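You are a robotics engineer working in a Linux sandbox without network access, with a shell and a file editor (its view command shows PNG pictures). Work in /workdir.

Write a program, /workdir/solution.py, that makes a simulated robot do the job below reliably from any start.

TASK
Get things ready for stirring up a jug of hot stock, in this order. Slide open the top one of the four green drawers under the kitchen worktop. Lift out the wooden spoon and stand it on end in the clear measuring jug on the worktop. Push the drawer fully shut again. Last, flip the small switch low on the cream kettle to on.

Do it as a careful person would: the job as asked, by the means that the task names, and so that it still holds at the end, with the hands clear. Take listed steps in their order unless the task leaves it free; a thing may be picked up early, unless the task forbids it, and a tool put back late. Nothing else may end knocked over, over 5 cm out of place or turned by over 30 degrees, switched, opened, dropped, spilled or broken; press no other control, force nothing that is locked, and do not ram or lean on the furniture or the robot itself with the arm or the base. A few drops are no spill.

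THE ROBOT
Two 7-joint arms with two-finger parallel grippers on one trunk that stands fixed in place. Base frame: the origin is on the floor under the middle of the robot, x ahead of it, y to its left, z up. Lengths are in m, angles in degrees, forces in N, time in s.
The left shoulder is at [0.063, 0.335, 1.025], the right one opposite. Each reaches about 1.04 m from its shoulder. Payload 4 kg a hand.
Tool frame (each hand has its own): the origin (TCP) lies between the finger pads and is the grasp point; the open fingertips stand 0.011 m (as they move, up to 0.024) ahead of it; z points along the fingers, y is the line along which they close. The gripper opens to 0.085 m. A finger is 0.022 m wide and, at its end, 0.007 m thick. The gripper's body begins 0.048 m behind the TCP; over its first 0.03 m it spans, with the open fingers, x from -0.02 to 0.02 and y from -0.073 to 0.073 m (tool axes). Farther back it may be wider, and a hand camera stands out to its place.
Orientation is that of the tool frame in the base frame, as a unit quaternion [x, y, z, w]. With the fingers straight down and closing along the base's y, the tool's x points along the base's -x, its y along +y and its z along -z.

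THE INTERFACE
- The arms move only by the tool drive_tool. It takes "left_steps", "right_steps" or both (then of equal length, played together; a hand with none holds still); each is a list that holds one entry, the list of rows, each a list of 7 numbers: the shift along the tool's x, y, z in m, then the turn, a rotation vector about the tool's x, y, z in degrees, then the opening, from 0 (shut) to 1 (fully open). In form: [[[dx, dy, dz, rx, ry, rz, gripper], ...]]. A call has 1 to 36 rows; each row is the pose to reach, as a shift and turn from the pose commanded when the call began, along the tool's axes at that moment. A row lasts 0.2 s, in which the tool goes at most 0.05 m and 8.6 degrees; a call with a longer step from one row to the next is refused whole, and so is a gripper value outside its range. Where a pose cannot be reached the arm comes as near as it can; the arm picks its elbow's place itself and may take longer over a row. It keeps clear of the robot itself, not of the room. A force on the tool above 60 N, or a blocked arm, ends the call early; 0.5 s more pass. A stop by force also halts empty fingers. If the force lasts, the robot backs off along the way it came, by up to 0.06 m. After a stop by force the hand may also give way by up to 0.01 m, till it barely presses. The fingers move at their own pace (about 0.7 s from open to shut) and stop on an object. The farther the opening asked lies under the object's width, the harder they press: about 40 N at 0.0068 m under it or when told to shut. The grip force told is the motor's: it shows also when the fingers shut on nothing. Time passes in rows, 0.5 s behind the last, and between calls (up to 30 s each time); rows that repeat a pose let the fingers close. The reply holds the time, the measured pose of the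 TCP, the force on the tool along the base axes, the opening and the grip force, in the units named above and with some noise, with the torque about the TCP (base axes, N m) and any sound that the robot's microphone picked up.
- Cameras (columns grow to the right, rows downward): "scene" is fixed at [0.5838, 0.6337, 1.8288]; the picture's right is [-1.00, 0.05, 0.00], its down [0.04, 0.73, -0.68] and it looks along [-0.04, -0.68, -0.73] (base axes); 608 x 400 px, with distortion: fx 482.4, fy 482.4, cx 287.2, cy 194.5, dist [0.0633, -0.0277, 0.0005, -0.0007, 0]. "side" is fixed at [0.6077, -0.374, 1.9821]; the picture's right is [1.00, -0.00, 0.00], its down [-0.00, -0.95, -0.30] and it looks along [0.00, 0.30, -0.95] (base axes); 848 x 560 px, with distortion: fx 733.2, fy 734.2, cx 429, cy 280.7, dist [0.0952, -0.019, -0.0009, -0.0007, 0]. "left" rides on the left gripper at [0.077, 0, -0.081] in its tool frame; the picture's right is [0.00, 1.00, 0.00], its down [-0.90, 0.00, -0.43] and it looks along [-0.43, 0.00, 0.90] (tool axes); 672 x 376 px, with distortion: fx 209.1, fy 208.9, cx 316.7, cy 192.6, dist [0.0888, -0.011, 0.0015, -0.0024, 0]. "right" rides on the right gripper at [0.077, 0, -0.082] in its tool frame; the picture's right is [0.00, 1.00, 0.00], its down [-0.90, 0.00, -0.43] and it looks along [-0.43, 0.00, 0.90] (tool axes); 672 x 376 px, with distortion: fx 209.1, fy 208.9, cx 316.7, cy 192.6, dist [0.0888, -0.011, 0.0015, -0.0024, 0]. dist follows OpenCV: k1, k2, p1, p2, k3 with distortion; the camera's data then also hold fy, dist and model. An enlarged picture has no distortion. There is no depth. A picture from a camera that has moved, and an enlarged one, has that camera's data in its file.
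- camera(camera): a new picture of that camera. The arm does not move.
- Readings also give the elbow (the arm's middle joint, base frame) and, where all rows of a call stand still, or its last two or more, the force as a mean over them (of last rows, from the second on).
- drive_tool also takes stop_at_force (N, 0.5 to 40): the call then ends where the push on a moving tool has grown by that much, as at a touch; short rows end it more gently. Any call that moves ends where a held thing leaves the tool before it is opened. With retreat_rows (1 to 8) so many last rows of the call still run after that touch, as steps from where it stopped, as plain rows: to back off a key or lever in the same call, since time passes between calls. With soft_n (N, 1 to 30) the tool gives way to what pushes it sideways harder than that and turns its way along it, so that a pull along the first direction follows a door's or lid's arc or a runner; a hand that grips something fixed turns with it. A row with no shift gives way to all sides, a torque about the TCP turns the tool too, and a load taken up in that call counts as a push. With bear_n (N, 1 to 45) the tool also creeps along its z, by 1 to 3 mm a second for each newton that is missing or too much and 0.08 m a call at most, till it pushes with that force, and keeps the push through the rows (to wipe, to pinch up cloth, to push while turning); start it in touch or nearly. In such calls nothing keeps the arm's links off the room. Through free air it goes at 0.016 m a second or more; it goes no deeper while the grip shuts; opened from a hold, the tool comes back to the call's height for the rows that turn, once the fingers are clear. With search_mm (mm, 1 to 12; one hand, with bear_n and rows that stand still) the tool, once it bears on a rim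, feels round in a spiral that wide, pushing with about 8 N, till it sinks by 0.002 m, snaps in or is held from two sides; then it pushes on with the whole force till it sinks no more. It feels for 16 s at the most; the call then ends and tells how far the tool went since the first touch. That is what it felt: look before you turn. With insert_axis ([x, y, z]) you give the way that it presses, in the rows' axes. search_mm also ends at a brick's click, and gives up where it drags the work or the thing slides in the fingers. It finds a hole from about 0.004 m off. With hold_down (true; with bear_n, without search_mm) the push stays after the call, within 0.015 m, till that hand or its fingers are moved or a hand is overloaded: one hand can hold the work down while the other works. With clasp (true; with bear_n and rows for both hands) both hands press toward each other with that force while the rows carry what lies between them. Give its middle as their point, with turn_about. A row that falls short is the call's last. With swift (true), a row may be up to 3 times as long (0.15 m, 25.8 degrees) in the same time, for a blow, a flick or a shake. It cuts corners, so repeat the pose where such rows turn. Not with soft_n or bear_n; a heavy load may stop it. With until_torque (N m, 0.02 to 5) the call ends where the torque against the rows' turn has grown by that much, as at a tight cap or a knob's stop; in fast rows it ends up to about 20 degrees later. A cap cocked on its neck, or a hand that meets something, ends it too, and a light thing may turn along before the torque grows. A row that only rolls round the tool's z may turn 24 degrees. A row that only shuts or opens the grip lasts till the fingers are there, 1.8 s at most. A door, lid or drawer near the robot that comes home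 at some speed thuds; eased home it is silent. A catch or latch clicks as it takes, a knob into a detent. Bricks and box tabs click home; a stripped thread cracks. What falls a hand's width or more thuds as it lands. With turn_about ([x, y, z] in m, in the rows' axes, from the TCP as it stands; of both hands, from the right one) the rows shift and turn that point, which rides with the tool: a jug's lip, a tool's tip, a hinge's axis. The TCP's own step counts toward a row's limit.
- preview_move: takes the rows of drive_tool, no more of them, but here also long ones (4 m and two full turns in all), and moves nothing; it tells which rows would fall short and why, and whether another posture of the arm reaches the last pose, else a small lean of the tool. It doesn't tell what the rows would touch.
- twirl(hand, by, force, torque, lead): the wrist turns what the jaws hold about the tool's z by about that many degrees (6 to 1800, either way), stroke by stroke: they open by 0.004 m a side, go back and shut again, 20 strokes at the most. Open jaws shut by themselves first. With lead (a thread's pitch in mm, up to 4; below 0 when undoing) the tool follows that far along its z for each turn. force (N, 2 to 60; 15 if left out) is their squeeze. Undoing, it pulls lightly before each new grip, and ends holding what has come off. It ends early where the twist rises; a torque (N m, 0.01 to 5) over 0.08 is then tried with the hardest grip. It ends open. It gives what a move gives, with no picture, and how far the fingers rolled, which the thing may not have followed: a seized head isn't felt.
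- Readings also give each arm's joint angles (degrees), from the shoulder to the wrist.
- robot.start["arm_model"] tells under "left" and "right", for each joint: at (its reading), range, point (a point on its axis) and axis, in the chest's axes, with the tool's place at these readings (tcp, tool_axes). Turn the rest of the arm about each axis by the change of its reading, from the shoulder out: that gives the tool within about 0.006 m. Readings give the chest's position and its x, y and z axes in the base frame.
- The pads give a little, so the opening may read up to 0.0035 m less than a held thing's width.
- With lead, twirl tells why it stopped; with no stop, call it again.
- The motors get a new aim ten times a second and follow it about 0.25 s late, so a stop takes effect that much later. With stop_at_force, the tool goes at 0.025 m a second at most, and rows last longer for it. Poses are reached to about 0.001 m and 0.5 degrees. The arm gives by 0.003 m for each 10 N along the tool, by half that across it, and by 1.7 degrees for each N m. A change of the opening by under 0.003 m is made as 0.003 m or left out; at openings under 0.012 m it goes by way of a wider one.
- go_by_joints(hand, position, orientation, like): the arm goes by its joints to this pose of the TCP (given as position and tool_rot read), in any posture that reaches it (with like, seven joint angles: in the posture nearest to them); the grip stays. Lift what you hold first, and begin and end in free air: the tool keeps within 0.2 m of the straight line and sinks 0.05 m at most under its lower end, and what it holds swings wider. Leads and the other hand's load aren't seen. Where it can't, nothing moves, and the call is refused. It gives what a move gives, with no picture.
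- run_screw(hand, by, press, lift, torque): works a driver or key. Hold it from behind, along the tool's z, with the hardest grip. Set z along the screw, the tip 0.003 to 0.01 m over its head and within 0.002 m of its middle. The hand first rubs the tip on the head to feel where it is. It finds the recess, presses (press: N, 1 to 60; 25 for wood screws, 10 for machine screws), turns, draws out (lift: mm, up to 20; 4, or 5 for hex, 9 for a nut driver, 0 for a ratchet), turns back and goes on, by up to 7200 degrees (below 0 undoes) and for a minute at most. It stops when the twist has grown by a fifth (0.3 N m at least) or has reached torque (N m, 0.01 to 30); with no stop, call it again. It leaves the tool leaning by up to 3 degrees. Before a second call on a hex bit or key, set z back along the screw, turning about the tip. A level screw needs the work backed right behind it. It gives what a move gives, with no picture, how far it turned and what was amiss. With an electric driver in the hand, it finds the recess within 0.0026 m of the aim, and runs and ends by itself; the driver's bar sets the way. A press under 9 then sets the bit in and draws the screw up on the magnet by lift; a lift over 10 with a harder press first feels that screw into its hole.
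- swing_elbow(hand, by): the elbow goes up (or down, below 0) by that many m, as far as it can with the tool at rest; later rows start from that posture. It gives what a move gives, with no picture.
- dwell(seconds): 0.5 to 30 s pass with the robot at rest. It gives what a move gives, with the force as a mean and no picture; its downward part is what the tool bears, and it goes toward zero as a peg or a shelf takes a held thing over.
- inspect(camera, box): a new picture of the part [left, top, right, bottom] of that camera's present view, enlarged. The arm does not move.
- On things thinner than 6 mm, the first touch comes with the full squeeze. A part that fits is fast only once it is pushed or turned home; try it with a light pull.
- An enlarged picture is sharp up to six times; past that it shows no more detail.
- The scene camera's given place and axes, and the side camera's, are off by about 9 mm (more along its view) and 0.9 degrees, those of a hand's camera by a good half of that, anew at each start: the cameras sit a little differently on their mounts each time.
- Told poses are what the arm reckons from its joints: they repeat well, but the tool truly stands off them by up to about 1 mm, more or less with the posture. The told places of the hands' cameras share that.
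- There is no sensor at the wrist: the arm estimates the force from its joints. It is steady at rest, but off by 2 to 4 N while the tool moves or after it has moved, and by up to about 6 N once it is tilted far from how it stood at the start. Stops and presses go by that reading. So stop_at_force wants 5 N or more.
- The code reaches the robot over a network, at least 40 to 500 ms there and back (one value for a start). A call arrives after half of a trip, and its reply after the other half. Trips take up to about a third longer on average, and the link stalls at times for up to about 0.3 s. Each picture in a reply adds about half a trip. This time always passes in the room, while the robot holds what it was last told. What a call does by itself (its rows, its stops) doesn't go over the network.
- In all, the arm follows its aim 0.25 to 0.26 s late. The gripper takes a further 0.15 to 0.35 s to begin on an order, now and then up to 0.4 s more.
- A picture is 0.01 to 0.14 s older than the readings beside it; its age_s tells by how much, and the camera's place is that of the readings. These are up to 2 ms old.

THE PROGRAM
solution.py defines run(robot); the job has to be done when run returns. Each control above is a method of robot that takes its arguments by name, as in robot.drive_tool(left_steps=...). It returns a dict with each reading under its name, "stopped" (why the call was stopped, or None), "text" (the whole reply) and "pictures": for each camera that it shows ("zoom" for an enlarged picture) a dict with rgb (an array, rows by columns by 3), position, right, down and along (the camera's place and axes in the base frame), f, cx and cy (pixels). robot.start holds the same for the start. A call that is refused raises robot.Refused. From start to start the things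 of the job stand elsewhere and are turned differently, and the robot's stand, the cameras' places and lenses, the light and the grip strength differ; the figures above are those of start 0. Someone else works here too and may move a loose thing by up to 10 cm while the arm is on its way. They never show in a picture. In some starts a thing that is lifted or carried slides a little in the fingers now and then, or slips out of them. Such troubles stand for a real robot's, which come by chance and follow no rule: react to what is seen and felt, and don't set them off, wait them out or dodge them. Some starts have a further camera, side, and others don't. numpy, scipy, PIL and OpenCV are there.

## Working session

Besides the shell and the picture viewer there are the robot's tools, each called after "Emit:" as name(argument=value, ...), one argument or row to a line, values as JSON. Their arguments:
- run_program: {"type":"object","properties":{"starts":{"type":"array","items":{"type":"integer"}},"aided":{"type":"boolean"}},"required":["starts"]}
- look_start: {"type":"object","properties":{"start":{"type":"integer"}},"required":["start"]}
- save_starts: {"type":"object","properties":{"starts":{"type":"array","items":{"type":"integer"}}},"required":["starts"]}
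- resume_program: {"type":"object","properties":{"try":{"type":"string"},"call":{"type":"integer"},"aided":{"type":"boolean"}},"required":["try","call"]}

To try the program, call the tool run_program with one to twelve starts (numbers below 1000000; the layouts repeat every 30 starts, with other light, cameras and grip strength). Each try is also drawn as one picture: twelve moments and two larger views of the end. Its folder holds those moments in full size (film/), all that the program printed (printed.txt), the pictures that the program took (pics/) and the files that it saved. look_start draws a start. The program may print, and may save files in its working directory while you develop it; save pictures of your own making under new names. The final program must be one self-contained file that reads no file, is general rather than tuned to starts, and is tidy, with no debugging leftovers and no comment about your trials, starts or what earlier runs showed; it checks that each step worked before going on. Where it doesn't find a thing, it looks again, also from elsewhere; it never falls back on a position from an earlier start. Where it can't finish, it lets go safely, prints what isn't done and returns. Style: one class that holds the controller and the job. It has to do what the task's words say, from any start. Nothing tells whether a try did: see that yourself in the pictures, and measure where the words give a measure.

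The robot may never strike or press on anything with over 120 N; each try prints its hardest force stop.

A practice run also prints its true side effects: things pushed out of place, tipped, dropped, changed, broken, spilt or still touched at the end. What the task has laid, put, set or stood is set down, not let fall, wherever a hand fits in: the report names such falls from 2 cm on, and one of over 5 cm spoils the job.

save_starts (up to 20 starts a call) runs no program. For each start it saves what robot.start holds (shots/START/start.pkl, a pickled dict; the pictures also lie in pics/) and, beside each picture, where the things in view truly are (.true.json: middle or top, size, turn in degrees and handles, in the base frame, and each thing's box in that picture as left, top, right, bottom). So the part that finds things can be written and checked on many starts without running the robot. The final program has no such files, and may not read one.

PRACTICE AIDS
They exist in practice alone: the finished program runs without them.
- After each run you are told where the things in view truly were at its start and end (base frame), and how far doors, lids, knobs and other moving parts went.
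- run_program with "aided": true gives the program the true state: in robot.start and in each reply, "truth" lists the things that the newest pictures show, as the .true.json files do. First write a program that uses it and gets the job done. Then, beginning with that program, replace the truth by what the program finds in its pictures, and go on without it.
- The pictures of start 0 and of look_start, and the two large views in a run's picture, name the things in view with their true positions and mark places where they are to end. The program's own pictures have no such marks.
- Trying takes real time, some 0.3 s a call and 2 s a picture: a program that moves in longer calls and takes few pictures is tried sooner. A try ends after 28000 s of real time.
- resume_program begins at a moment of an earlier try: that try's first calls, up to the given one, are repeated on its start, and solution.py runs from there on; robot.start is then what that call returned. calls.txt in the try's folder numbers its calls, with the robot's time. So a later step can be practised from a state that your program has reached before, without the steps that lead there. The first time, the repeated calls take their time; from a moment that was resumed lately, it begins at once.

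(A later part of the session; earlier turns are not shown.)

Emit:
run_program(
  starts=[300,302,303,305,309,311,314,317,318,320,326,327],
)

```text
start 300: the program ran to its end; ended at 333 s after 130 calls; force stops 0; side effects: none; picture: runs/039_start300/film.png
truly, at the start (base frame, m): top new unit drawer middle [0.975, 0.095, 0.778], slid to 0.0 (shut 0.0, open 0.475); measuring jug middle [0.797, -0.18, 0.982], turned 90.0 degrees; kettle switch middle [0.91, -0.118, 0.948], turned to 0.0 degrees (shut 0.0, open 14.0)
truly, at the end (base frame, m): top new unit drawer middle [0.975, 0.095, 0.778], slid to 0.0 (shut 0.0, open 0.475); wooden spoon middle [0.761, -0.231, 1.056], turned 48.0 degrees; measuring jug middle [0.797, -0.18, 0.982], turned 90.0 degrees; kettle switch middle [0.911, -0.117, 0.939], turned to 14.0 degrees (shut 0.0, open 14.0)
truly, parts that move: top new unit drawer slides from 0 (shut) to 475 (open) mm: 0 at the start, 0 to 457.4 on the way, 0 at the end; kettle switch turns from 0 (shut) to 14 (open) degrees: 0 at the start, 0 to 14 on the way, 14 at the end; kettle lid turns from 0 (shut) to 82 (open) degrees: -0 at the start, -0 to -0 on the way, -0 at the end; toaster browning dial turns from 0 (shut) to 250 (open) degrees: 100 at the start, 100 to 100 on the way, 100 at the end; toaster lever slides from 0 (shut) to 76 (open) mm: -0 at the start, -0 to -0 on the way, -0 at the end; toaster cancel button slides from 0 (shut) to 2 (open) mm: -0 at the start, -0 to -0 on the way, -0 at the end; microwave power dial turns from 0 (shut) to 180 (open) degrees: 180 at the start, 180 to 180 on the way, 180 at the end; microwave timer dial turns from 0 (shut) to 300 (open) degrees: 0 at the start, 0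 to 0 on the way, 0 at the end
The spoon slipped from the fingers as it was lifted; looking for it again.
The spoon stands in the jug, the drawer is shut and the kettle is on.

start 302: the program ran to its end; ended at 448 s after 188 calls; force stops 0; side effects: none; picture: runs/039_start302/film.png
truly, at the start (base frame, m): top new unit drawer middle [0.65, -0.658, 0.778], slid to 0.0 (shut 0.0, open 0.475); measuring jug middle [0.33, -0.726, 0.982], turned 45.0 degrees; kettle switch middle [0.454, -0.763, 0.948], turned to 0.0 degrees (shut 0.0, open 14.0); teaspoon middle [0.508, -0.55, 0.917], turned 55.0 degrees
truly, at the end (base frame, m): top new unit drawer middle [0.65, -0.658, 0.778], slid to 0.0 (shut 0.0, open 0.475); wooden spoon middle [0.274, -0.714, 1.058], turned -25.0 degrees; measuring jug middle [0.33, -0.726, 0.982], turned 45.0 degrees; kettle switch middle [0.455, -0.763, 0.939], turned to 14.0 degrees (shut 0.0, open 14.0)
truly, parts that move: top new unit drawer slides from 0 (shut) to 475 (open) mm: 0 at the start, 0 to 279.5 on the way, 0 at the end; kettle switch turns from 0 (shut) to 14 (open) degrees: 0 at the start, 0 to 14 on the way, 14 at the end; kettle lid turns from 0 (shut) to 82 (open) degrees: -0 at the start, -0 to -0 on the way, -0 at the end; toaster browning dial turns from 0 (shut) to 250 (open) degrees: 100 at the start, 100 to 100 on the way, 100 at the end; toaster cancel button slides from 0 (shut) to 2 (open) mm: -0 at the start, -0 to -0 on the way, -0 at the end; toaster lever slides from 0 (shut) to 76 (open) mm: -0 at the start, -0 to -0 on the way, -0 at the end; second new unit drawer slides from 0 (shut) to 475 (open) mm: 0 at the start, 0 to 0 on the way, 0 at the end; third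 new unit drawer slides from 0 (shut) to 475 (open) mm: 0 at the start, 0 to 0 on the way, 0 at the end
The spoon slipped from the fingers as it was lifted; looking for it again.
The spoon stands in the jug, the drawer is shut and the kettle is on.

start 303: the program ran to its end; ended at 419 s after 168 calls; force stops 0; side effects: none; picture: runs/039_start303/film.png
truly, at the start (base frame, m): top new unit drawer middle [0.725, 0.045, 0.778], slid to 0.0 (shut 0.0, open 0.475); measuring jug middle [0.547, -0.23, 0.982], turned 90.0 degrees; kettle switch middle [0.66, -0.168, 0.948], turned to 0.0 degrees (shut 0.0, open 14.0); teaspoon middle [0.548, 0.02, 0.917], turned 100.0 degrees; toaster browning dial middle [0.609, 0.15, 0.948], turned to 100.0 degrees (shut 0.0, open 250.0); toaster cancel button middle [0.613, 0.21, 0.948], slid to -0.0 (shut 0.0, open 0.002); kettle lid middle [0.734, -0.086, 1.125], turned to -0.0 degrees (shut 0.0, open 82.0); toaster lever middle [0.719, 0.18, 1.036], slid to -0.0 (shut 0.0, open 0.076)
truly, at the end (base frame, m): top new unit drawer middle [0.725, 0.045, 0.778], slid to 0.0002 (shut 0.0, open 0.475); wooden spoon middle [0.498, -0.26, 1.058], turned 20.0 degrees; measuring jug middle [0.547, -0.23, 0.982], turned 90.0 degrees; kettle switch middle [0.661, -0.167, 0.939], turned to 14.0 degrees (shut 0.0, open 14.0)
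truly, parts that move: top new unit drawer slides from 0 (shut) to 475 (open) mm: 0 at the start, 0 to 330.8 on the way, 0.2 at the end; kettle switch turns from 0 (shut) to 14 (open) degrees: 0 at the start, 0 to 14 on the way, 14 at the end; toaster browning dial turns from 0 (shut) to 250 (open) degrees: 100 at the start, 100 to 100 on the way, 100 at the end; toaster cancel button slides from 0 (shut) to 2 (open) mm: -0 at the start, -0 to -0 on the way, -0 at the end; kettle lid turns from 0 (shut) to 82 (open) degrees: -0 at the start, -0 to -0 on the way, -0 at the end; toaster lever slides from 0 (shut) to 76 (open) mm: -0 at the start, -0 to -0 on the way, -0 at the end; kitchen scale tare button slides from 0 (shut) to 2 (open) mm: -0 at the start, -0 to -0 on the way, -0 at the end; microwave power dial turns from 0 (shut) to 180 (open) degrees: 180 at the start, 180 to 180 on the way, 180 at the end
The spoon stands in the jug, the drawer is shut and the kettle is on.

start 305: the program ran to its end; ended at 481 s after 205 calls; force stops 0; side effects: none; picture: runs/039_start305/film.png
truly, at the start (base frame, m): top new unit drawer middle [0.693, 0.332, 0.778], slid to 0.0 (shut 0.0, open 0.475); measuring jug middle [0.762, 0.012, 0.982], turned 135.0 degrees; kettle switch middle [0.798, 0.136, 0.948], turned to 0.0 degrees (shut 0.0, open 14.0); microwave power dial middle [0.214, 0.506, 1.104], turned to 180.0 degrees (shut 0.0, open 180.0); toaster browning dial middle [0.537, 0.325, 0.948], turned to 100.0 degrees (shut 0.0, open 250.0); toaster cancel button middle [0.497, 0.37, 0.948], slid to -0.0 (shut 0.0, open 0.002); teaspoon middle [0.585, 0.19, 0.917], turned 145.0 degrees; mug middle [0.373, 0.444, 0.957], turned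 -105.0 degrees; toaster lever middle [0.593, 0.424, 1.036], slid to -0.0 (shut 0.0, open 0.076); microwave timer dial middle [0.214, 0.506, 1.007], turned to 0.0 degrees (shut 0.0, open 300.0)
truly, at the end (base frame, m): top new unit drawer middle [0.693, 0.332, 0.778], slid to 0.0 (shut 0.0, open 0.475); wooden spoon middle [0.775, -0.05, 1.057], turned 94.0 degrees; measuring jug middle [0.762, 0.012, 0.982], turned 135.0 degrees; kettle switch middle [0.798, 0.137, 0.939], turned to 14.0 degrees (shut 0.0, open 14.0); grout float middle [-0.071, -0.806, 0.855], turned 129.0 degrees; microwave door middle [0.071, 0.687, 1.051], turned to 0.0 degrees (shut 0.0, open 100.0)
truly, parts that move: top new unit drawer slides from 0 (shut) to 475 (open) mm: 0 at the start, 0 to 269.9 on the way, 0 at the end; kettle switch turns from 0 (shut) to 14 (open) degrees: 0 at the start, 0 to 14 on the way, 14 at the end; microwave power dial turns from 0 (shut) to 180 (open) degrees: 180 at the start, 180 to 180 on the way, 180 at the end; toaster browning dial turns from 0 (shut) to 250 (open) degrees: 100 at the start, 100 to 100 on the way, 100 at the end; toaster cancel button slides from 0 (shut) to 2 (open) mm: -0 at the start, -0 to -0 on the way, -0 at the end; toaster lever slides from 0 (shut) to 76 (open) mm: -0 at the start, -0 to -0 on the way, -0 at the end; microwave timer dial turns from 0 (shut) to 300 (open) degrees: 0 at the start, 0 to 0 on the way, 0 at the end; kettle lid turns from 0 (shut) to 82 (open) degrees: -0 at the start, -0 to -0 on the way, -0 at the end
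The spoon stands in the jug, the drawer is shut and the kettle is on.

start 309: the program ran to its end; ended at 404 s after 170 calls; force stops 0; side effects: none; picture: runs/039_start309/film.png
truly, at the start (base frame, m): top new unit drawer middle [0.686, -0.552, 0.778], slid to 0.0 (shut 0.0, open 0.475); measuring jug middle [0.365, -0.62, 0.982], turned 45.0 degrees; kettle switch middle [0.489, -0.657, 0.948], turned to 0.0 degrees (shut 0.0, open 14.0); teaspoon middle [0.543, -0.444, 0.917], turned 55.0 degrees; kettle lid middle [0.599, -0.65, 1.125], turned to -0.0 degrees (shut 0.0, open 82.0)
truly, at the end (base frame, m): top new unit drawer middle [0.686, -0.552, 0.778], slid to 0.0 (shut 0.0, open 0.475); wooden spoon middle [0.306, -0.62, 1.057], turned -23.0 degrees; measuring jug middle [0.365, -0.62, 0.982], turned 45.0 degrees; kettle switch middle [0.49, -0.656, 0.939], turned to 14.0 degrees (shut 0.0, open 14.0); grout float middle [-0.453, 0.212, 0.855], turned 39.0 degrees
truly, parts that move: top new unit drawer slides from 0 (shut) to 475 (open) mm: 0 at the start, 0 to 248.7 on the way, 0 at the end; kettle switch turns from 0 (shut) to 14 (open) degrees: 0 at the start, 0 to 14 on the way, 14 at the end; kettle lid turns from 0 (shut) to 82 (open) degrees: -0 at the start, -0 to -0 on the way, -0 at the end; toaster browning dial turns from 0 (shut) to 250 (open) degrees: 100 at the start, 100 to 100 on the way, 100 at the end; middle new wall cupboard cupboard door turns from 0 (shut) to 94 (open) degrees: 0 at the start, 0 to 0 on the way, 0 at the end; toaster lever slides from 0 (shut) to 76 (open) mm: -0 at the start, -0 to -0 on the way, -0 at the end; kitchen scale tare button slides from 0 (shut) to 2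 (open) mm: -0 at the start, -0 to -0 on the way, -0 at the end; washing machine soap drawer slides from 0 (shut) to 200 (open) mm: 0 at the start, 0 to 0 on the way, 0 at the end
The spoon stands in the jug, the drawer is shut and the kettle is on.

start 311: the program ran to its end; ended at 468 s after 163 calls; force stops 0; side effects: none; picture: runs/039_start311/film.png
truly, at the start (base frame, m): top new unit drawer middle [0.925, -0.005, 0.778], slid to 0.0 (shut 0.0, open 0.475); measuring jug middle [0.747, -0.28, 0.982], turned 90.0 degrees; kettle switch middle [0.86, -0.218, 0.948], turned to 0.0 degrees (shut 0.0, open 14.0)
truly, at the end (base frame, m): top new unit drawer middle [0.925, -0.005, 0.778], slid to 0.0001 (shut 0.0, open 0.475); wooden spoon middle [0.714, -0.334, 1.058], turned 43.0 degrees; measuring jug middle [0.747, -0.28, 0.982], turned 90.0 degrees; kettle switch middle [0.861, -0.217, 0.939], turned to 14.0 degrees (shut 0.0, open 14.0)
truly, parts that move: top new unit drawer slides from 0 (shut) to 475 (open) mm: 0 at the start, 0 to 471.3 on the way, 0.1 at the end; kettle switch turns from 0 (shut) to 14 (open) degrees: 0 at the start, 0 to 14 on the way, 14 at the end; toaster browning dial turns from 0 (shut) to 250 (open) degrees: 100 at the start, 100 to 100 on the way, 100 at the end; toaster cancel button slides from 0 (shut) to 2 (open) mm: -0 at the start, -0 to -0 on the way, -0 at the end; kettle lid turns from 0 (shut) to 82 (open) degrees: -0 at the start, -0 to -0 on the way, -0 at the end; toaster lever slides from 0 (shut) to 76 (open) mm: -0 at the start, -0 to -0 on the way, -0 at the end; kitchen scale tare button slides from 0 (shut) to 2 (open) mm: -0 at the start, -0 to -0 on the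 way, -0 at the end; second new unit drawer slides from 0 (shut) to 475 (open) mm: 0 at the start, 0 to 0 on the way, 0 at the end
The spoon stands in the jug, the drawer is shut and the kettle is on.

start 314: the program ran to its end; ended at 328 s after 140 calls; force stops 0; side effects: none; picture: runs/039_start314/film.png
truly, at the start (base frame, m): top new unit drawer middle [0.925, 0.095, 0.778], slid to 0.0 (shut 0.0, open 0.475); measuring jug middle [0.747, -0.18, 0.982], turned 90.0 degrees; kettle switch middle [0.86, -0.118, 0.948], turned to 0.0 degrees (shut 0.0, open 14.0)
truly, at the end (base frame, m): top new unit drawer middle [0.925, 0.095, 0.778], slid to 0.0 (shut 0.0, open 0.475); wooden spoon middle [0.713, -0.233, 1.057], turned 46.0 degrees; measuring jug middle [0.747, -0.18, 0.982], turned 90.0 degrees; kettle switch middle [0.861, -0.117, 0.939], turned to 14.0 degrees (shut 0.0, open 14.0)
truly, parts that move: top new unit drawer slides from 0 (shut) to 475 (open) mm: 0 at the start, 0 to 459.5 on the way, 0 at the end; kettle switch turns from 0 (shut) to 14 (open) degrees: 0 at the start, 0 to 14 on the way, 14 at the end; kettle lid turns from 0 (shut) to 82 (open) degrees: -0 at the start, -0 to -0 on the way, -0 at the end; toaster browning dial turns from 0 (shut) to 250 (open) degrees: 100 at the start, 100 to 100 on the way, 100 at the end; toaster lever slides from 0 (shut) to 76 (open) mm: -0 at the start, -0 to -0 on the way, -0 at the end; toaster cancel button slides from 0 (shut) to 2 (open) mm: -0 at the start, -0 to -0 on the way, -0 at the end; microwave power dial turns from 0 (shut) to 180 (open) degrees: 180 at the start, 180 to 180 on the way, 180 at the end; microwave timer dial turns from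 0 (shut) to 300 (open) degrees: 0 at the start, 0 to 0 on the way, 0 at the end
The spoon slipped from the fingers as it was lifted; looking for it again.
The spoon stands in the jug, the drawer is shut and the kettle is on.

start 317: the program ran to its end; ended at 280 s after 117 calls; force stops 0; side effects: none; picture: runs/039_start317/film.png
truly, at the start (base frame, m): top new unit drawer middle [1.075, 0.196, 0.778], slid to 0.0 (shut 0.0, open 0.475); measuring jug middle [0.897, -0.08, 0.982], turned 90.0 degrees; kettle switch middle [1.01, -0.018, 0.948], turned to 0.0 degrees (shut 0.0, open 14.0)
truly, at the end (base frame, m): top new unit drawer middle [1.075, 0.196, 0.778], slid to 0.0 (shut 0.0, open 0.475); wooden spoon middle [0.862, -0.132, 1.057], turned 42.0 degrees; measuring jug middle [0.897, -0.08, 0.982], turned 90.0 degrees; kettle switch middle [1.011, -0.017, 0.939], turned to 14.0 degrees (shut 0.0, open 14.0)
truly, parts that move: top new unit drawer slides from 0 (shut) to 475 (open) mm: 0 at the start, 0 to 457.4 on the way, 0 at the end; kettle switch turns from 0 (shut) to 14 (open) degrees: 0 at the start, 0 to 14 on the way, 14 at the end; kettle lid turns from 0 (shut) to 82 (open) degrees: -0 at the start, -0 to -0 on the way, -0 at the end; toaster browning dial turns from 0 (shut) to 250 (open) degrees: 100 at the start, 100 to 100 on the way, 100 at the end; microwave power dial turns from 0 (shut) to 180 (open) degrees: 180 at the start, 180 to 180 on the way, 180 at the end; microwave timer dial turns from 0 (shut) to 300 (open) degrees: 0 at the start, 0 to 0 on the way, 0 at the end; kitchen scale tare button slides from 0 (shut) to 2 (open) mm: -0 at the start, -0 to -0 on the way, -0 at the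 end; washing machine soap drawer slides from 0 (shut) to 200 (open) mm: 0 at the start, 0 to 0 on the way, 0 at the end
The spoon stands in the jug, the drawer is shut and the kettle is on.

start 318: the program ran to its end; ended at 346 s after 132 calls; force stops 0; side effects: none; picture: runs/039_start318/film.png
truly, at the start (base frame, m): top new unit drawer middle [0.693, 0.332, 0.778], slid to 0.0 (shut 0.0, open 0.475); measuring jug middle [0.762, 0.012, 0.982], turned 135.0 degrees; kettle switch middle [0.798, 0.136, 0.948], turned to 0.0 degrees (shut 0.0, open 14.0); microwave power dial middle [0.214, 0.506, 1.104], turned to 180.0 degrees (shut 0.0, open 180.0); microwave timer dial middle [0.214, 0.506, 1.007], turned to 0.0 degrees (shut 0.0, open 300.0); toaster cancel button middle [0.497, 0.37, 0.948], slid to -0.0 (shut 0.0, open 0.002); mug middle [0.373, 0.444, 0.957], turned -105.0 degrees; toaster browning dial middle [0.537, 0.325, 0.948], turned to 100.0 degrees (shut 0.0, open 250.0); toaster lever middle [0.593, 0.424, 1.036], slid to -0.0 (shut 0.0, open 0.076); teaspoon middle [0.585, 0.19, 0.917], turned 145.0 degrees
truly, at the end (base frame, m): top new unit drawer middle [0.693, 0.332, 0.778], slid to 0.0 (shut 0.0, open 0.475); wooden spoon middle [0.775, -0.049, 1.056], turned 92.0 degrees; measuring jug middle [0.762, 0.012, 0.982], turned 135.0 degrees; kettle switch middle [0.798, 0.137, 0.939], turned to 14.0 degrees (shut 0.0, open 14.0); microwave door middle [0.071, 0.687, 1.051], turned to 0.0 degrees (shut 0.0, open 100.0); grout float middle [-0.071, -0.806, 0.855], turned 129.0 degrees; microwave power dial middle [0.214, 0.506, 1.104], turned to 180.0 degrees (shut 0.0, open 180.0); microwave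 timer dial middle [0.214, 0.506, 1.007], turned to 0.0 degrees (shut 0.0, open 300.0)
truly, parts that move: top new unit drawer slides from 0 (shut) to 475 (open) mm: 0 at the start, 0 to 264.2 on the way, 0 at the end; kettle switch turns from 0 (shut) to 14 (open) degrees: 0 at the start, 0 to 14 on the way, 14 at the end; microwave power dial turns from 0 (shut) to 180 (open) degrees: 180 at the start, 180 to 180 on the way, 180 at the end; microwave timer dial turns from 0 (shut) to 300 (open) degrees: 0 at the start, 0 to 0 on the way, 0 at the end; toaster cancel button slides from 0 (shut) to 2 (open) mm: -0 at the start, -0 to -0 on the way, -0 at the end; toaster browning dial turns from 0 (shut) to 250 (open) degrees: 100 at the start, 100 to 100 on the way, 100 at the end; toaster lever slides from 0 (shut) to 76 (open) mm: -0 at the start, -0 to -0 on the way, -0 at the end; kettle lid turns from 0 (shut) to 82 (open) degrees: -0 at the start, -0 to -0 on the way, -0 at the end
The spoon stands in the jug, the drawer is shut and the kettle is on.

start 320: the program ran to its end; ended at 354 s after 151 calls; force stops 0; side effects: none; picture: runs/039_start320/film.png
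truly, at the start (base frame, m): top new unit drawer middle [0.693, 0.332, 0.778], slid to 0.0 (shut 0.0, open 0.475); measuring jug middle [0.762, 0.012, 0.982], turned 135.0 degrees; kettle switch middle [0.798, 0.136, 0.948], turned to 0.0 degrees (shut 0.0, open 14.0); microwave power dial middle [0.214, 0.506, 1.104], turned to 180.0 degrees (shut 0.0, open 180.0); toaster browning dial middle [0.537, 0.325, 0.948], turned to 100.0 degrees (shut 0.0, open 250.0); toaster cancel button middle [0.497, 0.37, 0.948], slid to -0.0 (shut 0.0, open 0.002); teaspoon middle [0.585, 0.19, 0.917], turned 145.0 degrees; toaster lever middle [0.593, 0.424, 1.036], slid to -0.0 (shut 0.0, open 0.076); mug middle [0.373, 0.444, 0.957], turned -105.0 degrees; microwave timer dial middle [0.214, 0.506, 1.007], turned to 0.0 degrees (shut 0.0, open 300.0)
truly, at the end (base frame, m): top new unit drawer middle [0.693, 0.332, 0.778], slid to 0.0 (shut 0.0, open 0.475); wooden spoon middle [0.765, -0.049, 1.057], turned 77.0 degrees; measuring jug middle [0.762, 0.012, 0.982], turned 135.0 degrees; kettle switch middle [0.798, 0.137, 0.939], turned to 14.0 degrees (shut 0.0, open 14.0); grout float middle [-0.071, -0.806, 0.855], turned 129.0 degrees
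truly, parts that move: top new unit drawer slides from 0 (shut) to 475 (open) mm: 0 at the start, 0 to 262.7 on the way, 0 at the end; kettle switch turns from 0 (shut) to 14 (open) degrees: 0 at the start, 0 to 14 on the way, 14 at the end; microwave power dial turns from 0 (shut) to 180 (open) degrees: 180 at the start, 180 to 180 on the way, 180 at the end; toaster browning dial turns from 0 (shut) to 250 (open) degrees: 100 at the start, 100 to 100 on the way, 100 at the end; toaster cancel button slides from 0 (shut) to 2 (open) mm: -0 at the start, -0 to -0 on the way, -0 at the end; toaster lever slides from 0 (shut) to 76 (open) mm: -0 at the start, -0 to -0 on the way, -0 at the end; microwave timer dial turns from 0 (shut) to 300 (open) degrees: 0 at the start, 0 to 0 on the way, 0 at the end; kettle lid turns from 0 (shut) to 82 (open) degrees: -0 at the start, -0 to -0 on the way, -0 at the end
The spoon stands in the jug, the drawer is shut and the kettle is on.

start 326: the program ran to its end; ended at 345 s after 141 calls; force stops 0; side effects: none; picture: runs/039_start326/film.png
truly, at the start (base frame, m): top new unit drawer middle [0.825, 0.145, 0.778], slid to 0.0 (shut 0.0, open 0.475); measuring jug middle [0.647, -0.13, 0.982], turned 90.0 degrees; kettle switch middle [0.76, -0.068, 0.948], turned to 0.0 degrees (shut 0.0, open 14.0); teaspoon middle [0.648, 0.12, 0.917], turned 100.0 degrees
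truly, at the end (base frame, m): top new unit drawer middle [0.825, 0.145, 0.778], slid to 0.0 (shut 0.0, open 0.475); wooden spoon middle [0.626, -0.177, 1.039], turned 57.0 degrees; measuring jug middle [0.647, -0.13, 0.982], turned 90.0 degrees; kettle switch middle [0.761, -0.067, 0.939], turned to 14.0 degrees (shut 0.0, open 14.0)
truly, parts that move: top new unit drawer slides from 0 (shut) to 475 (open) mm: 0 at the start, 0 to 452.2 on the way, 0 at the end; kettle switch turns from 0 (shut) to 14 (open) degrees: 0 at the start, 0 to 14 on the way, 14 at the end; kettle lid turns from 0 (shut) to 82 (open) degrees: -0 at the start, -0 to -0 on the way, -0 at the end; toaster browning dial turns from 0 (shut) to 250 (open) degrees: 100 at the start, 100 to 100 on the way, 100 at the end; toaster lever slides from 0 (shut) to 76 (open) mm: -0 at the start, -0 to -0 on the way, -0 at the end; toaster cancel button slides from 0 (shut) to 2 (open) mm: -0 at the start, -0 to -0 on the way, -0 at the end; microwave power dial turns from 0 (shut) to 180 (open) degrees: 180 at the start, 180 to 180 on the way, 180 at the end; microwave timer dial turns from 0 (shut) to 300 (open) degrees: 0 at the start, 0 to 0 on the way, 0 at the end
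The spoon stands in the jug, the drawer is shut and the kettle is on.

start 327: the program ran to its end; ended at 446 s after 182 calls; force stops 0; side effects: none; picture: runs/039_start327/film.png
truly, at the start (base frame, m): top new unit drawer middle [0.686, -0.622, 0.778], slid to 0.0 (shut 0.0, open 0.475); measuring jug middle [0.389, -0.64, 0.982], turned 51.0 degrees; kettle switch middle [0.489, -0.727, 0.948], turned to 0.0 degrees (shut 0.0, open 14.0)
truly, at the end (base frame, m): top new unit drawer middle [0.686, -0.622, 0.778], slid to 0.0 (shut 0.0, open 0.475); wooden spoon middle [0.331, -0.636, 1.058], turned -19.0 degrees; measuring jug middle [0.389, -0.64, 0.982], turned 51.0 degrees; kettle switch middle [0.49, -0.727, 0.939], turned to 14.0 degrees (shut 0.0, open 14.0); grout float middle [-0.453, 0.142, 0.855], turned 39.0 degrees; spot board with adhesive middle [-0.247, 0.502, 0.832], turned -135.0 degrees
truly, parts that move: top new unit drawer slides from 0 (shut) to 475 (open) mm: 0 at the start, 0 to 270.3 on the way, 0 at the end; kettle switch turns from 0 (shut) to 14 (open) degrees: 0 at the start, 0 to 14 on the way, 14 at the end; toaster browning dial turns from 0 (shut) to 250 (open) degrees: 100 at the start, 100 to 100 on the way, 100 at the end; kettle lid turns from 0 (shut) to 82 (open) degrees: -0 at the start, -0 to -0 on the way, -0 at the end; toaster cancel button slides from 0 (shut) to 2 (open) mm: -0 at the start, -0 to -0 on the way, -0 at the end; microwave power dial turns from 0 (shut) to 180 (open) degrees: 180 at the start, 180 to 180 on the way, 180 at the end; kitchen scale tare button slides from 0 (shut) to 2 (open) mm: -0 at the start, -0 to -0 on the way, -0 at the end; toaster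 lever slides from 0 (shut) to 76 (open) mm: -0 at the start, -0 to -0 on the way, -0 at the end
The spoon stands in the jug, the drawer is shut and the kettle is on.
```

```bash
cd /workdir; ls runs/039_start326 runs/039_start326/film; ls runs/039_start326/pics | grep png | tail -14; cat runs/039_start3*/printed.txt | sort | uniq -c
```

```text
runs/039_start326:
calls.txt
film
film.png
pics
printed.txt
solution.py

runs/039_start326/film:
00_0s.png
01_16s.png
02_43s.png
03_61s.png
04_80s.png
05_104s.png
06_126s.png
07_166s.png
08_198s.png
09_238s.png
10_297s.png
11_345s.png
045_zoom.png
062_zoom.png
068_zoom.png
082_zoom.png
083_zoom.png
086_zoom.png
087_zoom.png
106_zoom.png
120_zoom.png
138_zoom.png
152_zoom.png
154_zoom.png
158_zoom.png
170_zoom.png
      3 The spoon slipped from the fingers as it was lifted; looking for it again.
     12 The spoon stands in the jug, the drawer is shut and the kettle is on.
```

View /workdir/runs/039_start326/film.png

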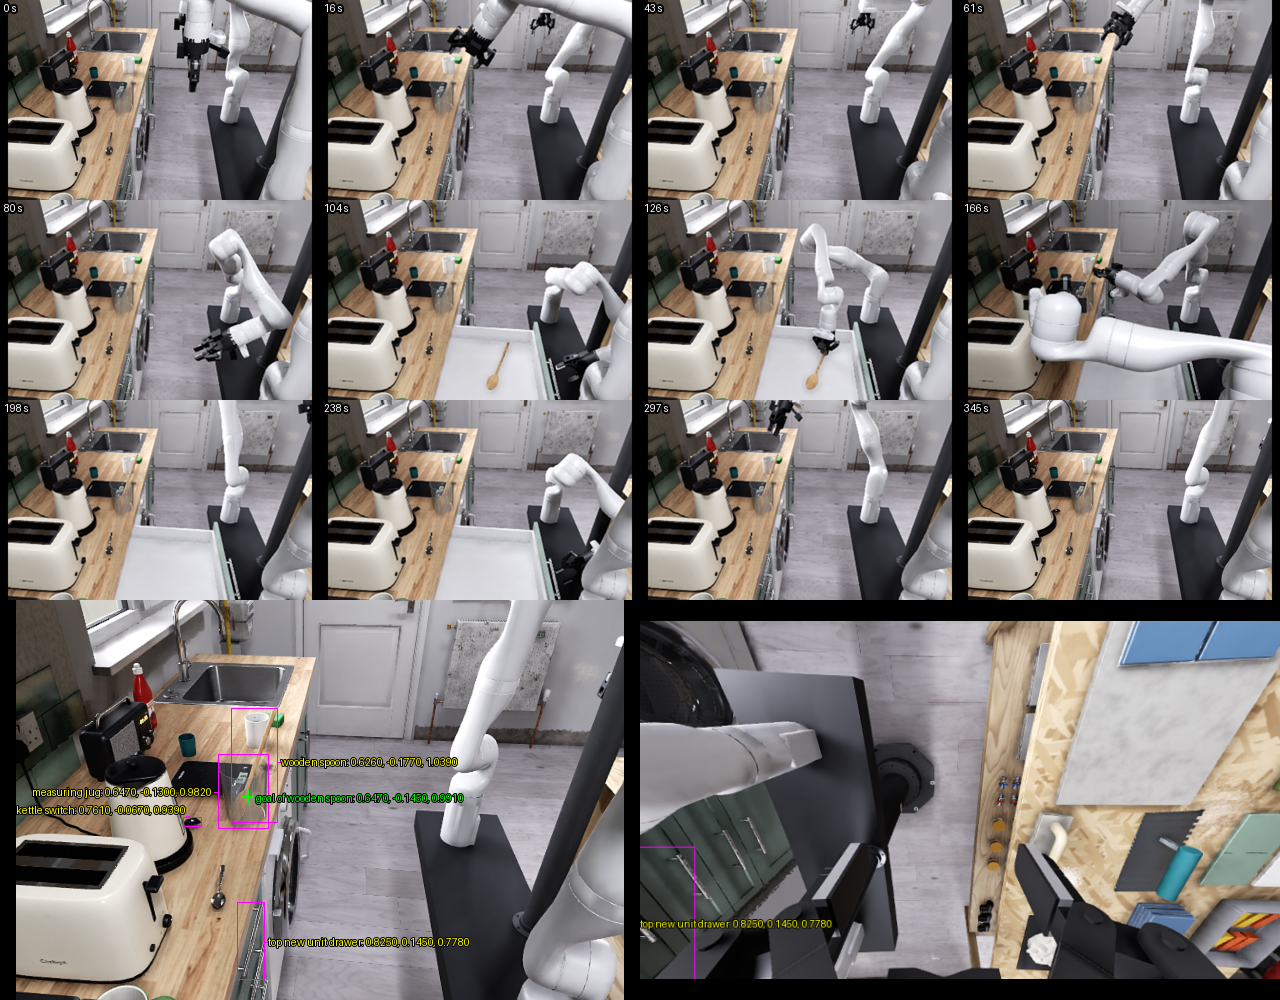

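```bash
cd /workdir && python - <<'E'
import glob,cv2,numpy as np
rows=[];tiles=[]
for r in sorted(glob.glob('runs/038_*')+glob.glob('runs/039_*')):
    P=sorted(glob.glob(r+'/pics/*zoom.png'))
    a,b=cv2.imread(P[-3]),cv2.imread(P[-1])
    a=cv2.resize(a,(260,260)); b=cv2.resize(b,(130,130))
    t=np.zeros((260,390,3),np.uint8); t[:,:260]=a; t[130:,260:]=b
    cv2.putText(t,r.split('start')[1],(275,60),0,1,(0,255,255),2); tiles.append(t)
while len(tiles)%4: tiles.append(np.zeros_like(tiles[0]))
cv2.imwrite('v/ends13.png',np.vstack([np.hstack(tiles[k:k+4]) for k in range(0,len(tiles),4)]))
E
```

```text
(no output)
```

View /workdir/v/ends13.png

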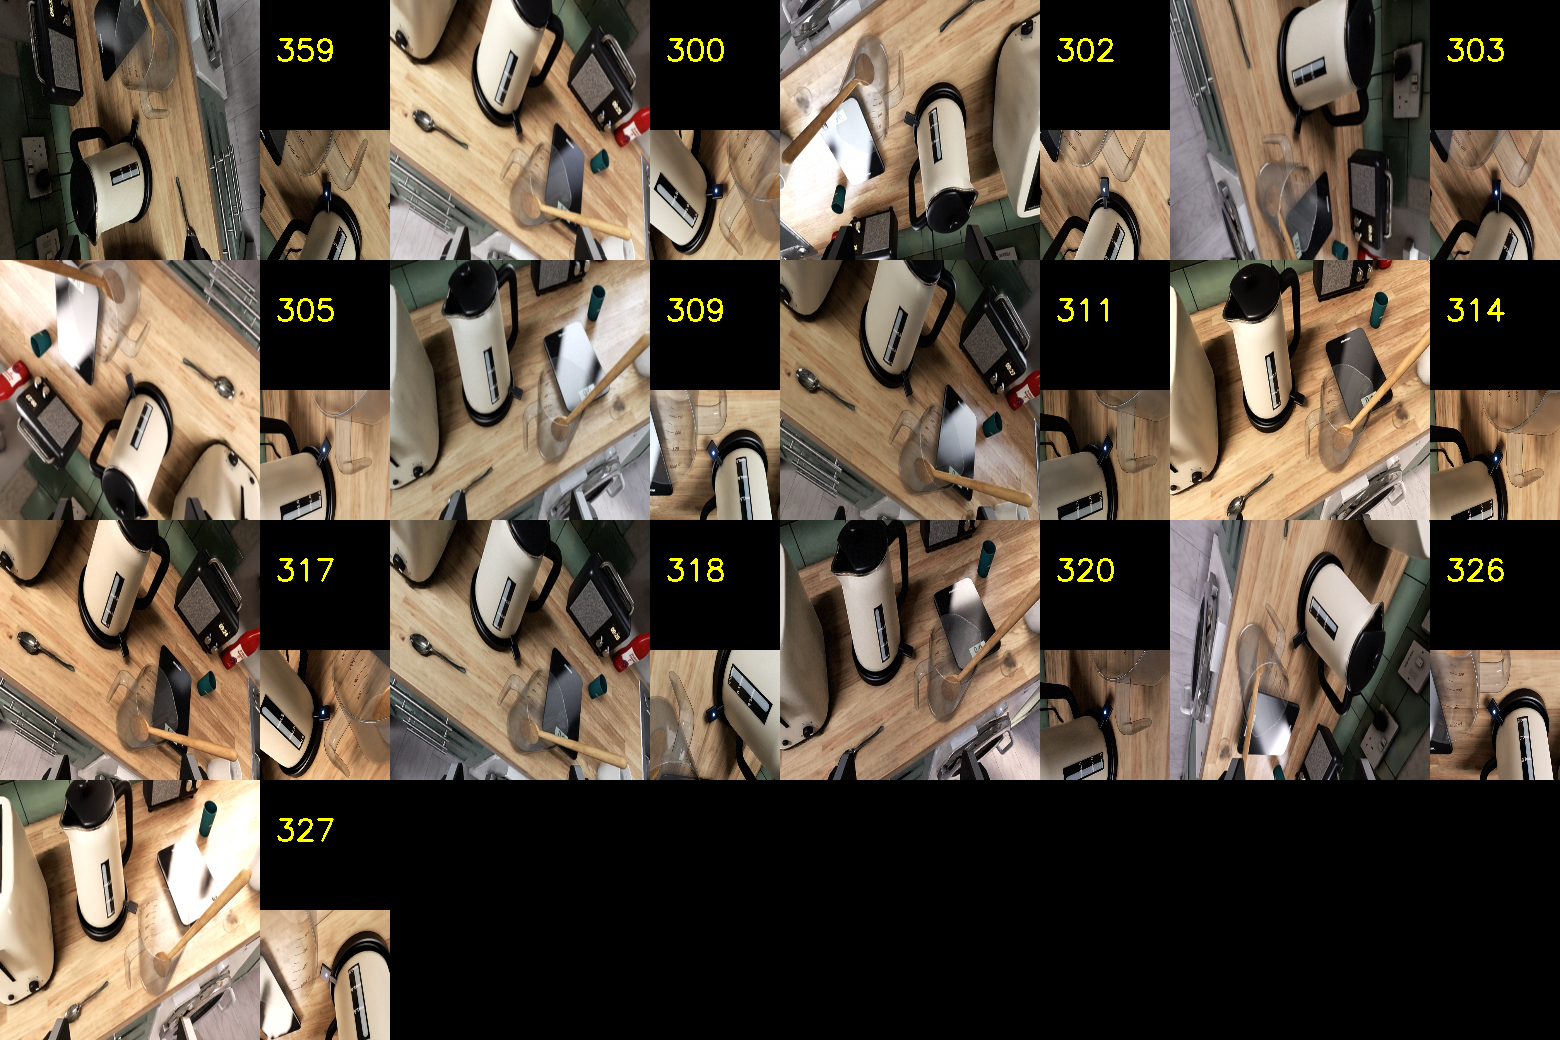

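```bash
cd /workdir && head -5 runs/039_start311/calls.txt | cut -c1-250; for r in runs/038_* runs/039_*; do echo "$r thud:$(grep -ci thud $r/calls.txt) left:$(grep -ci 'left the tool' $r/calls.txt) $(md5sum < $r/solution.py | cut -c1-8)"; done; md5sum solution.py; grep -nE "open\(|pickle|import |truth|aided|#" solution.py | cut -c1-140 | head -60; grep -c "^class " solution.py; head -30 solution.py; tail -8 solution.py
```

```text
1 0.2 s inspect
2 0.8 s inspect
3 1.4 s inspect
4 1.9 s inspect
5 6.8 s go_by_joints
runs/038_start359 thud:0 left:0 02d0c776
runs/039_start300 thud:0 left:0 02d0c776
runs/039_start302 thud:0 left:0 02d0c776
runs/039_start303 thud:0 left:0 02d0c776
runs/039_start305 thud:0 left:0 02d0c776
runs/039_start309 thud:0 left:0 02d0c776
runs/039_start311 thud:0 left:0 02d0c776
runs/039_start314 thud:0 left:0 02d0c776
runs/039_start317 thud:0 left:0 02d0c776
runs/039_start318 thud:0 left:0 02d0c776
runs/039_start320 thud:0 left:0 02d0c776
runs/039_start326 thud:0 left:0 02d0c776
runs/039_start327 thud:0 left:0 02d0c776
02d0c77606b41016a9090ffe920d5edd  solution.py
8:from contextlib import suppress
9:from itertools import combinations, product
10:from types import SimpleNamespace
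12:import cv2
13:import numpy as np
14:from scipy import ndimage
15:from scipy.optimize import least_squares
16:from scipy.spatial.transform import Rotation
25:    # The furniture and the things of the job.
42:    # Keep-out boxes (low corner, high corner) in the kitchen frame.
44:        [[0.0, -3.0, 0.87], [0.7, 1.2, 0.91]],       # worktop
45:        [[0.03, -3.0, 0.0], [0.7, 1.2, 0.922]],      # cabinets and flat things on top
46:        [[-0.06, -3.0, 0.0], [0.1, 1.2, 0.66]],      # lower handles and doors
47:        [[-0.06, 0.31, 0.0], [0.1, 1.2, 0.86]],      # appliance to the left
48:        [[-0.02, -3.0, 0.0], [0.1, -0.31, 0.86]],    # appliance to the right
49:        [[0.11, 0.04, 0.9], [0.7, 0.42, 1.11]],      # things left of the kettle
53:        [[0.04, -3.0, 0.9], [0.7, -0.63, 1.02]],     # things right of the jug
55:        [[0.58, -3.0, 0.0], [0.9, 1.2, 2.5]],        # wall
56:        [[0.25, -0.9, 1.38], [0.7, 1.2, 2.5]],       # wall cupboards
57:        [[-2.5, -3.0, 0.0], [-1.15, 1.2, 1.05]],     # bench across the aisle
59:    # The robot's shelf, mast and head in its base frame.
65:    # The hand behind its fingers as balls (x, y, z, radius) in the tool frame.
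72:    # The arm as balls: (from joint, to joint, share of the way, radius).
110:    # ------------------------------------------------------------ geometry
198:    # ------------------------------------------------------------ readings
222:    # ---------------------------------------------------------- kinematics
255:    # ----------------------------------------------------------- clearance
295:            [[-0.007, -0.1, 0.79], [0.03, 0.1, 0.802]],      # handle
296:            [[0.03, -0.272, 0.725], [0.048, 0.272, 0.866]],  # front
298:            [[0.048, -0.25, 0.72], [0.55, -0.232, 0.83]],    # sides
328:    # ------------------------------------------------------------ planning
447:    # -------------------------------------------------------------- motion
559:    # ------------------------------------------------------------ pictures
676:    # ------------------------------------------------------- model fitting
723:    # ------------------------------------------------------------- kitchen
795:    # ------------------------------------------------------ jug and kettle
919:    # ----------------------------------------------------- the lying spoon
979:    # ------------------------------------------ the spoon out of the drawer
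1041:    # -------------------------------------------------------------- survey
1109:    # -------------------------------------------------------------- drawer
1206:    # --------------------------------------------------------------- spoon
1608:    # -------------------------------------------------------------- kettle
1668:    # ------------------------------------------------------------- the job
1
"""Fetch the wooden spoon from the top drawer, stand it in the measuring jug,
shut the drawer and switch the kettle on.

The job is laid out in a kitchen frame that is found in the pictures: its origin
lies on the floor under the top drawer's handle, X points into the cabinets, Y
along them to the left and Z up. Lengths are in metres, angles in degrees.
"""
from contextlib import suppress
from itertools import combinations, product
from types import SimpleNamespace

import cv2
import numpy as np
from scipy import ndimage
from scipy.optimize import least_squares
from scipy.spatial.transform import Rotation

X, Y, Z = np.eye(3)
HANDS = ("left", "right")


class StockJob:
    """The controller of the two arms, the picture reading and the job."""

    # The furniture and the things of the job.
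    WORKTOP = 0.91
    WORKTOP_EDGE = 0.0
    BAR_HEIGHT = 0.796
    LOWER_BARS = (0.652, 0.509, 0.407)
    DRAWER_INSIDE = 0.064
                with suppress(RuntimeError, self.robot.Refused):
                    self.let_go()
                return
        print("The spoon stands in the jug, the drawer is shut and the kettle is on.")


def run(robot):
    StockJob(robot).do_job()
```

```bash
cd /workdir && python - <<'E'
import ast,re
s=open('solution.py').read(); t=ast.parse(s)
c=[n for n in t.body if isinstance(n,ast.ClassDef)][0]
names=[n.name for n in c.body if isinstance(n,ast.FunctionDef)]
print('unused methods',[n for n in names if n!='__init__' and len(re.findall(r'\b'+n+r'\b',s))<2])
consts=[x.id for n in c.body if isinstance(n,ast.Assign) for tt in n.targets for x in ast.walk(tt) if isinstance(x,ast.Name)]
print('unused consts',[n for n in consts if len(re.findall(r'\b'+n+r'\b',s))<2])
print([type(n).__name__ for n in t.body]); print([l.strip() for l in s.splitlines() if 'print(' in l])
E
cut -c1-110 runs/039_start311/calls.txt | awk 'NR>48 && NR<112' | cut -c1-70 | paste - - | column -t | head -40
```

```text
unused methods []
unused consts []
['Expr', 'ImportFrom', 'ImportFrom', 'ImportFrom', 'Import', 'Import', 'ImportFrom', 'ImportFrom', 'ImportFrom', 'Assign', 'Assign', 'ClassDef', 'FunctionDef']
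['print("The spoon slipped from the fingers as it was lifted; looking for it again.")', 'print("The spoon doesn\'t stand in the jug; looking for it again.")', 'print(f"Stopped, as {trouble}. Not done: {\', \'.join(name for _, name in steps[number:])}.")', 'print("The spoon stands in the jug, the drawer is shut and the kettle is on.")']bash: column: command not found
```

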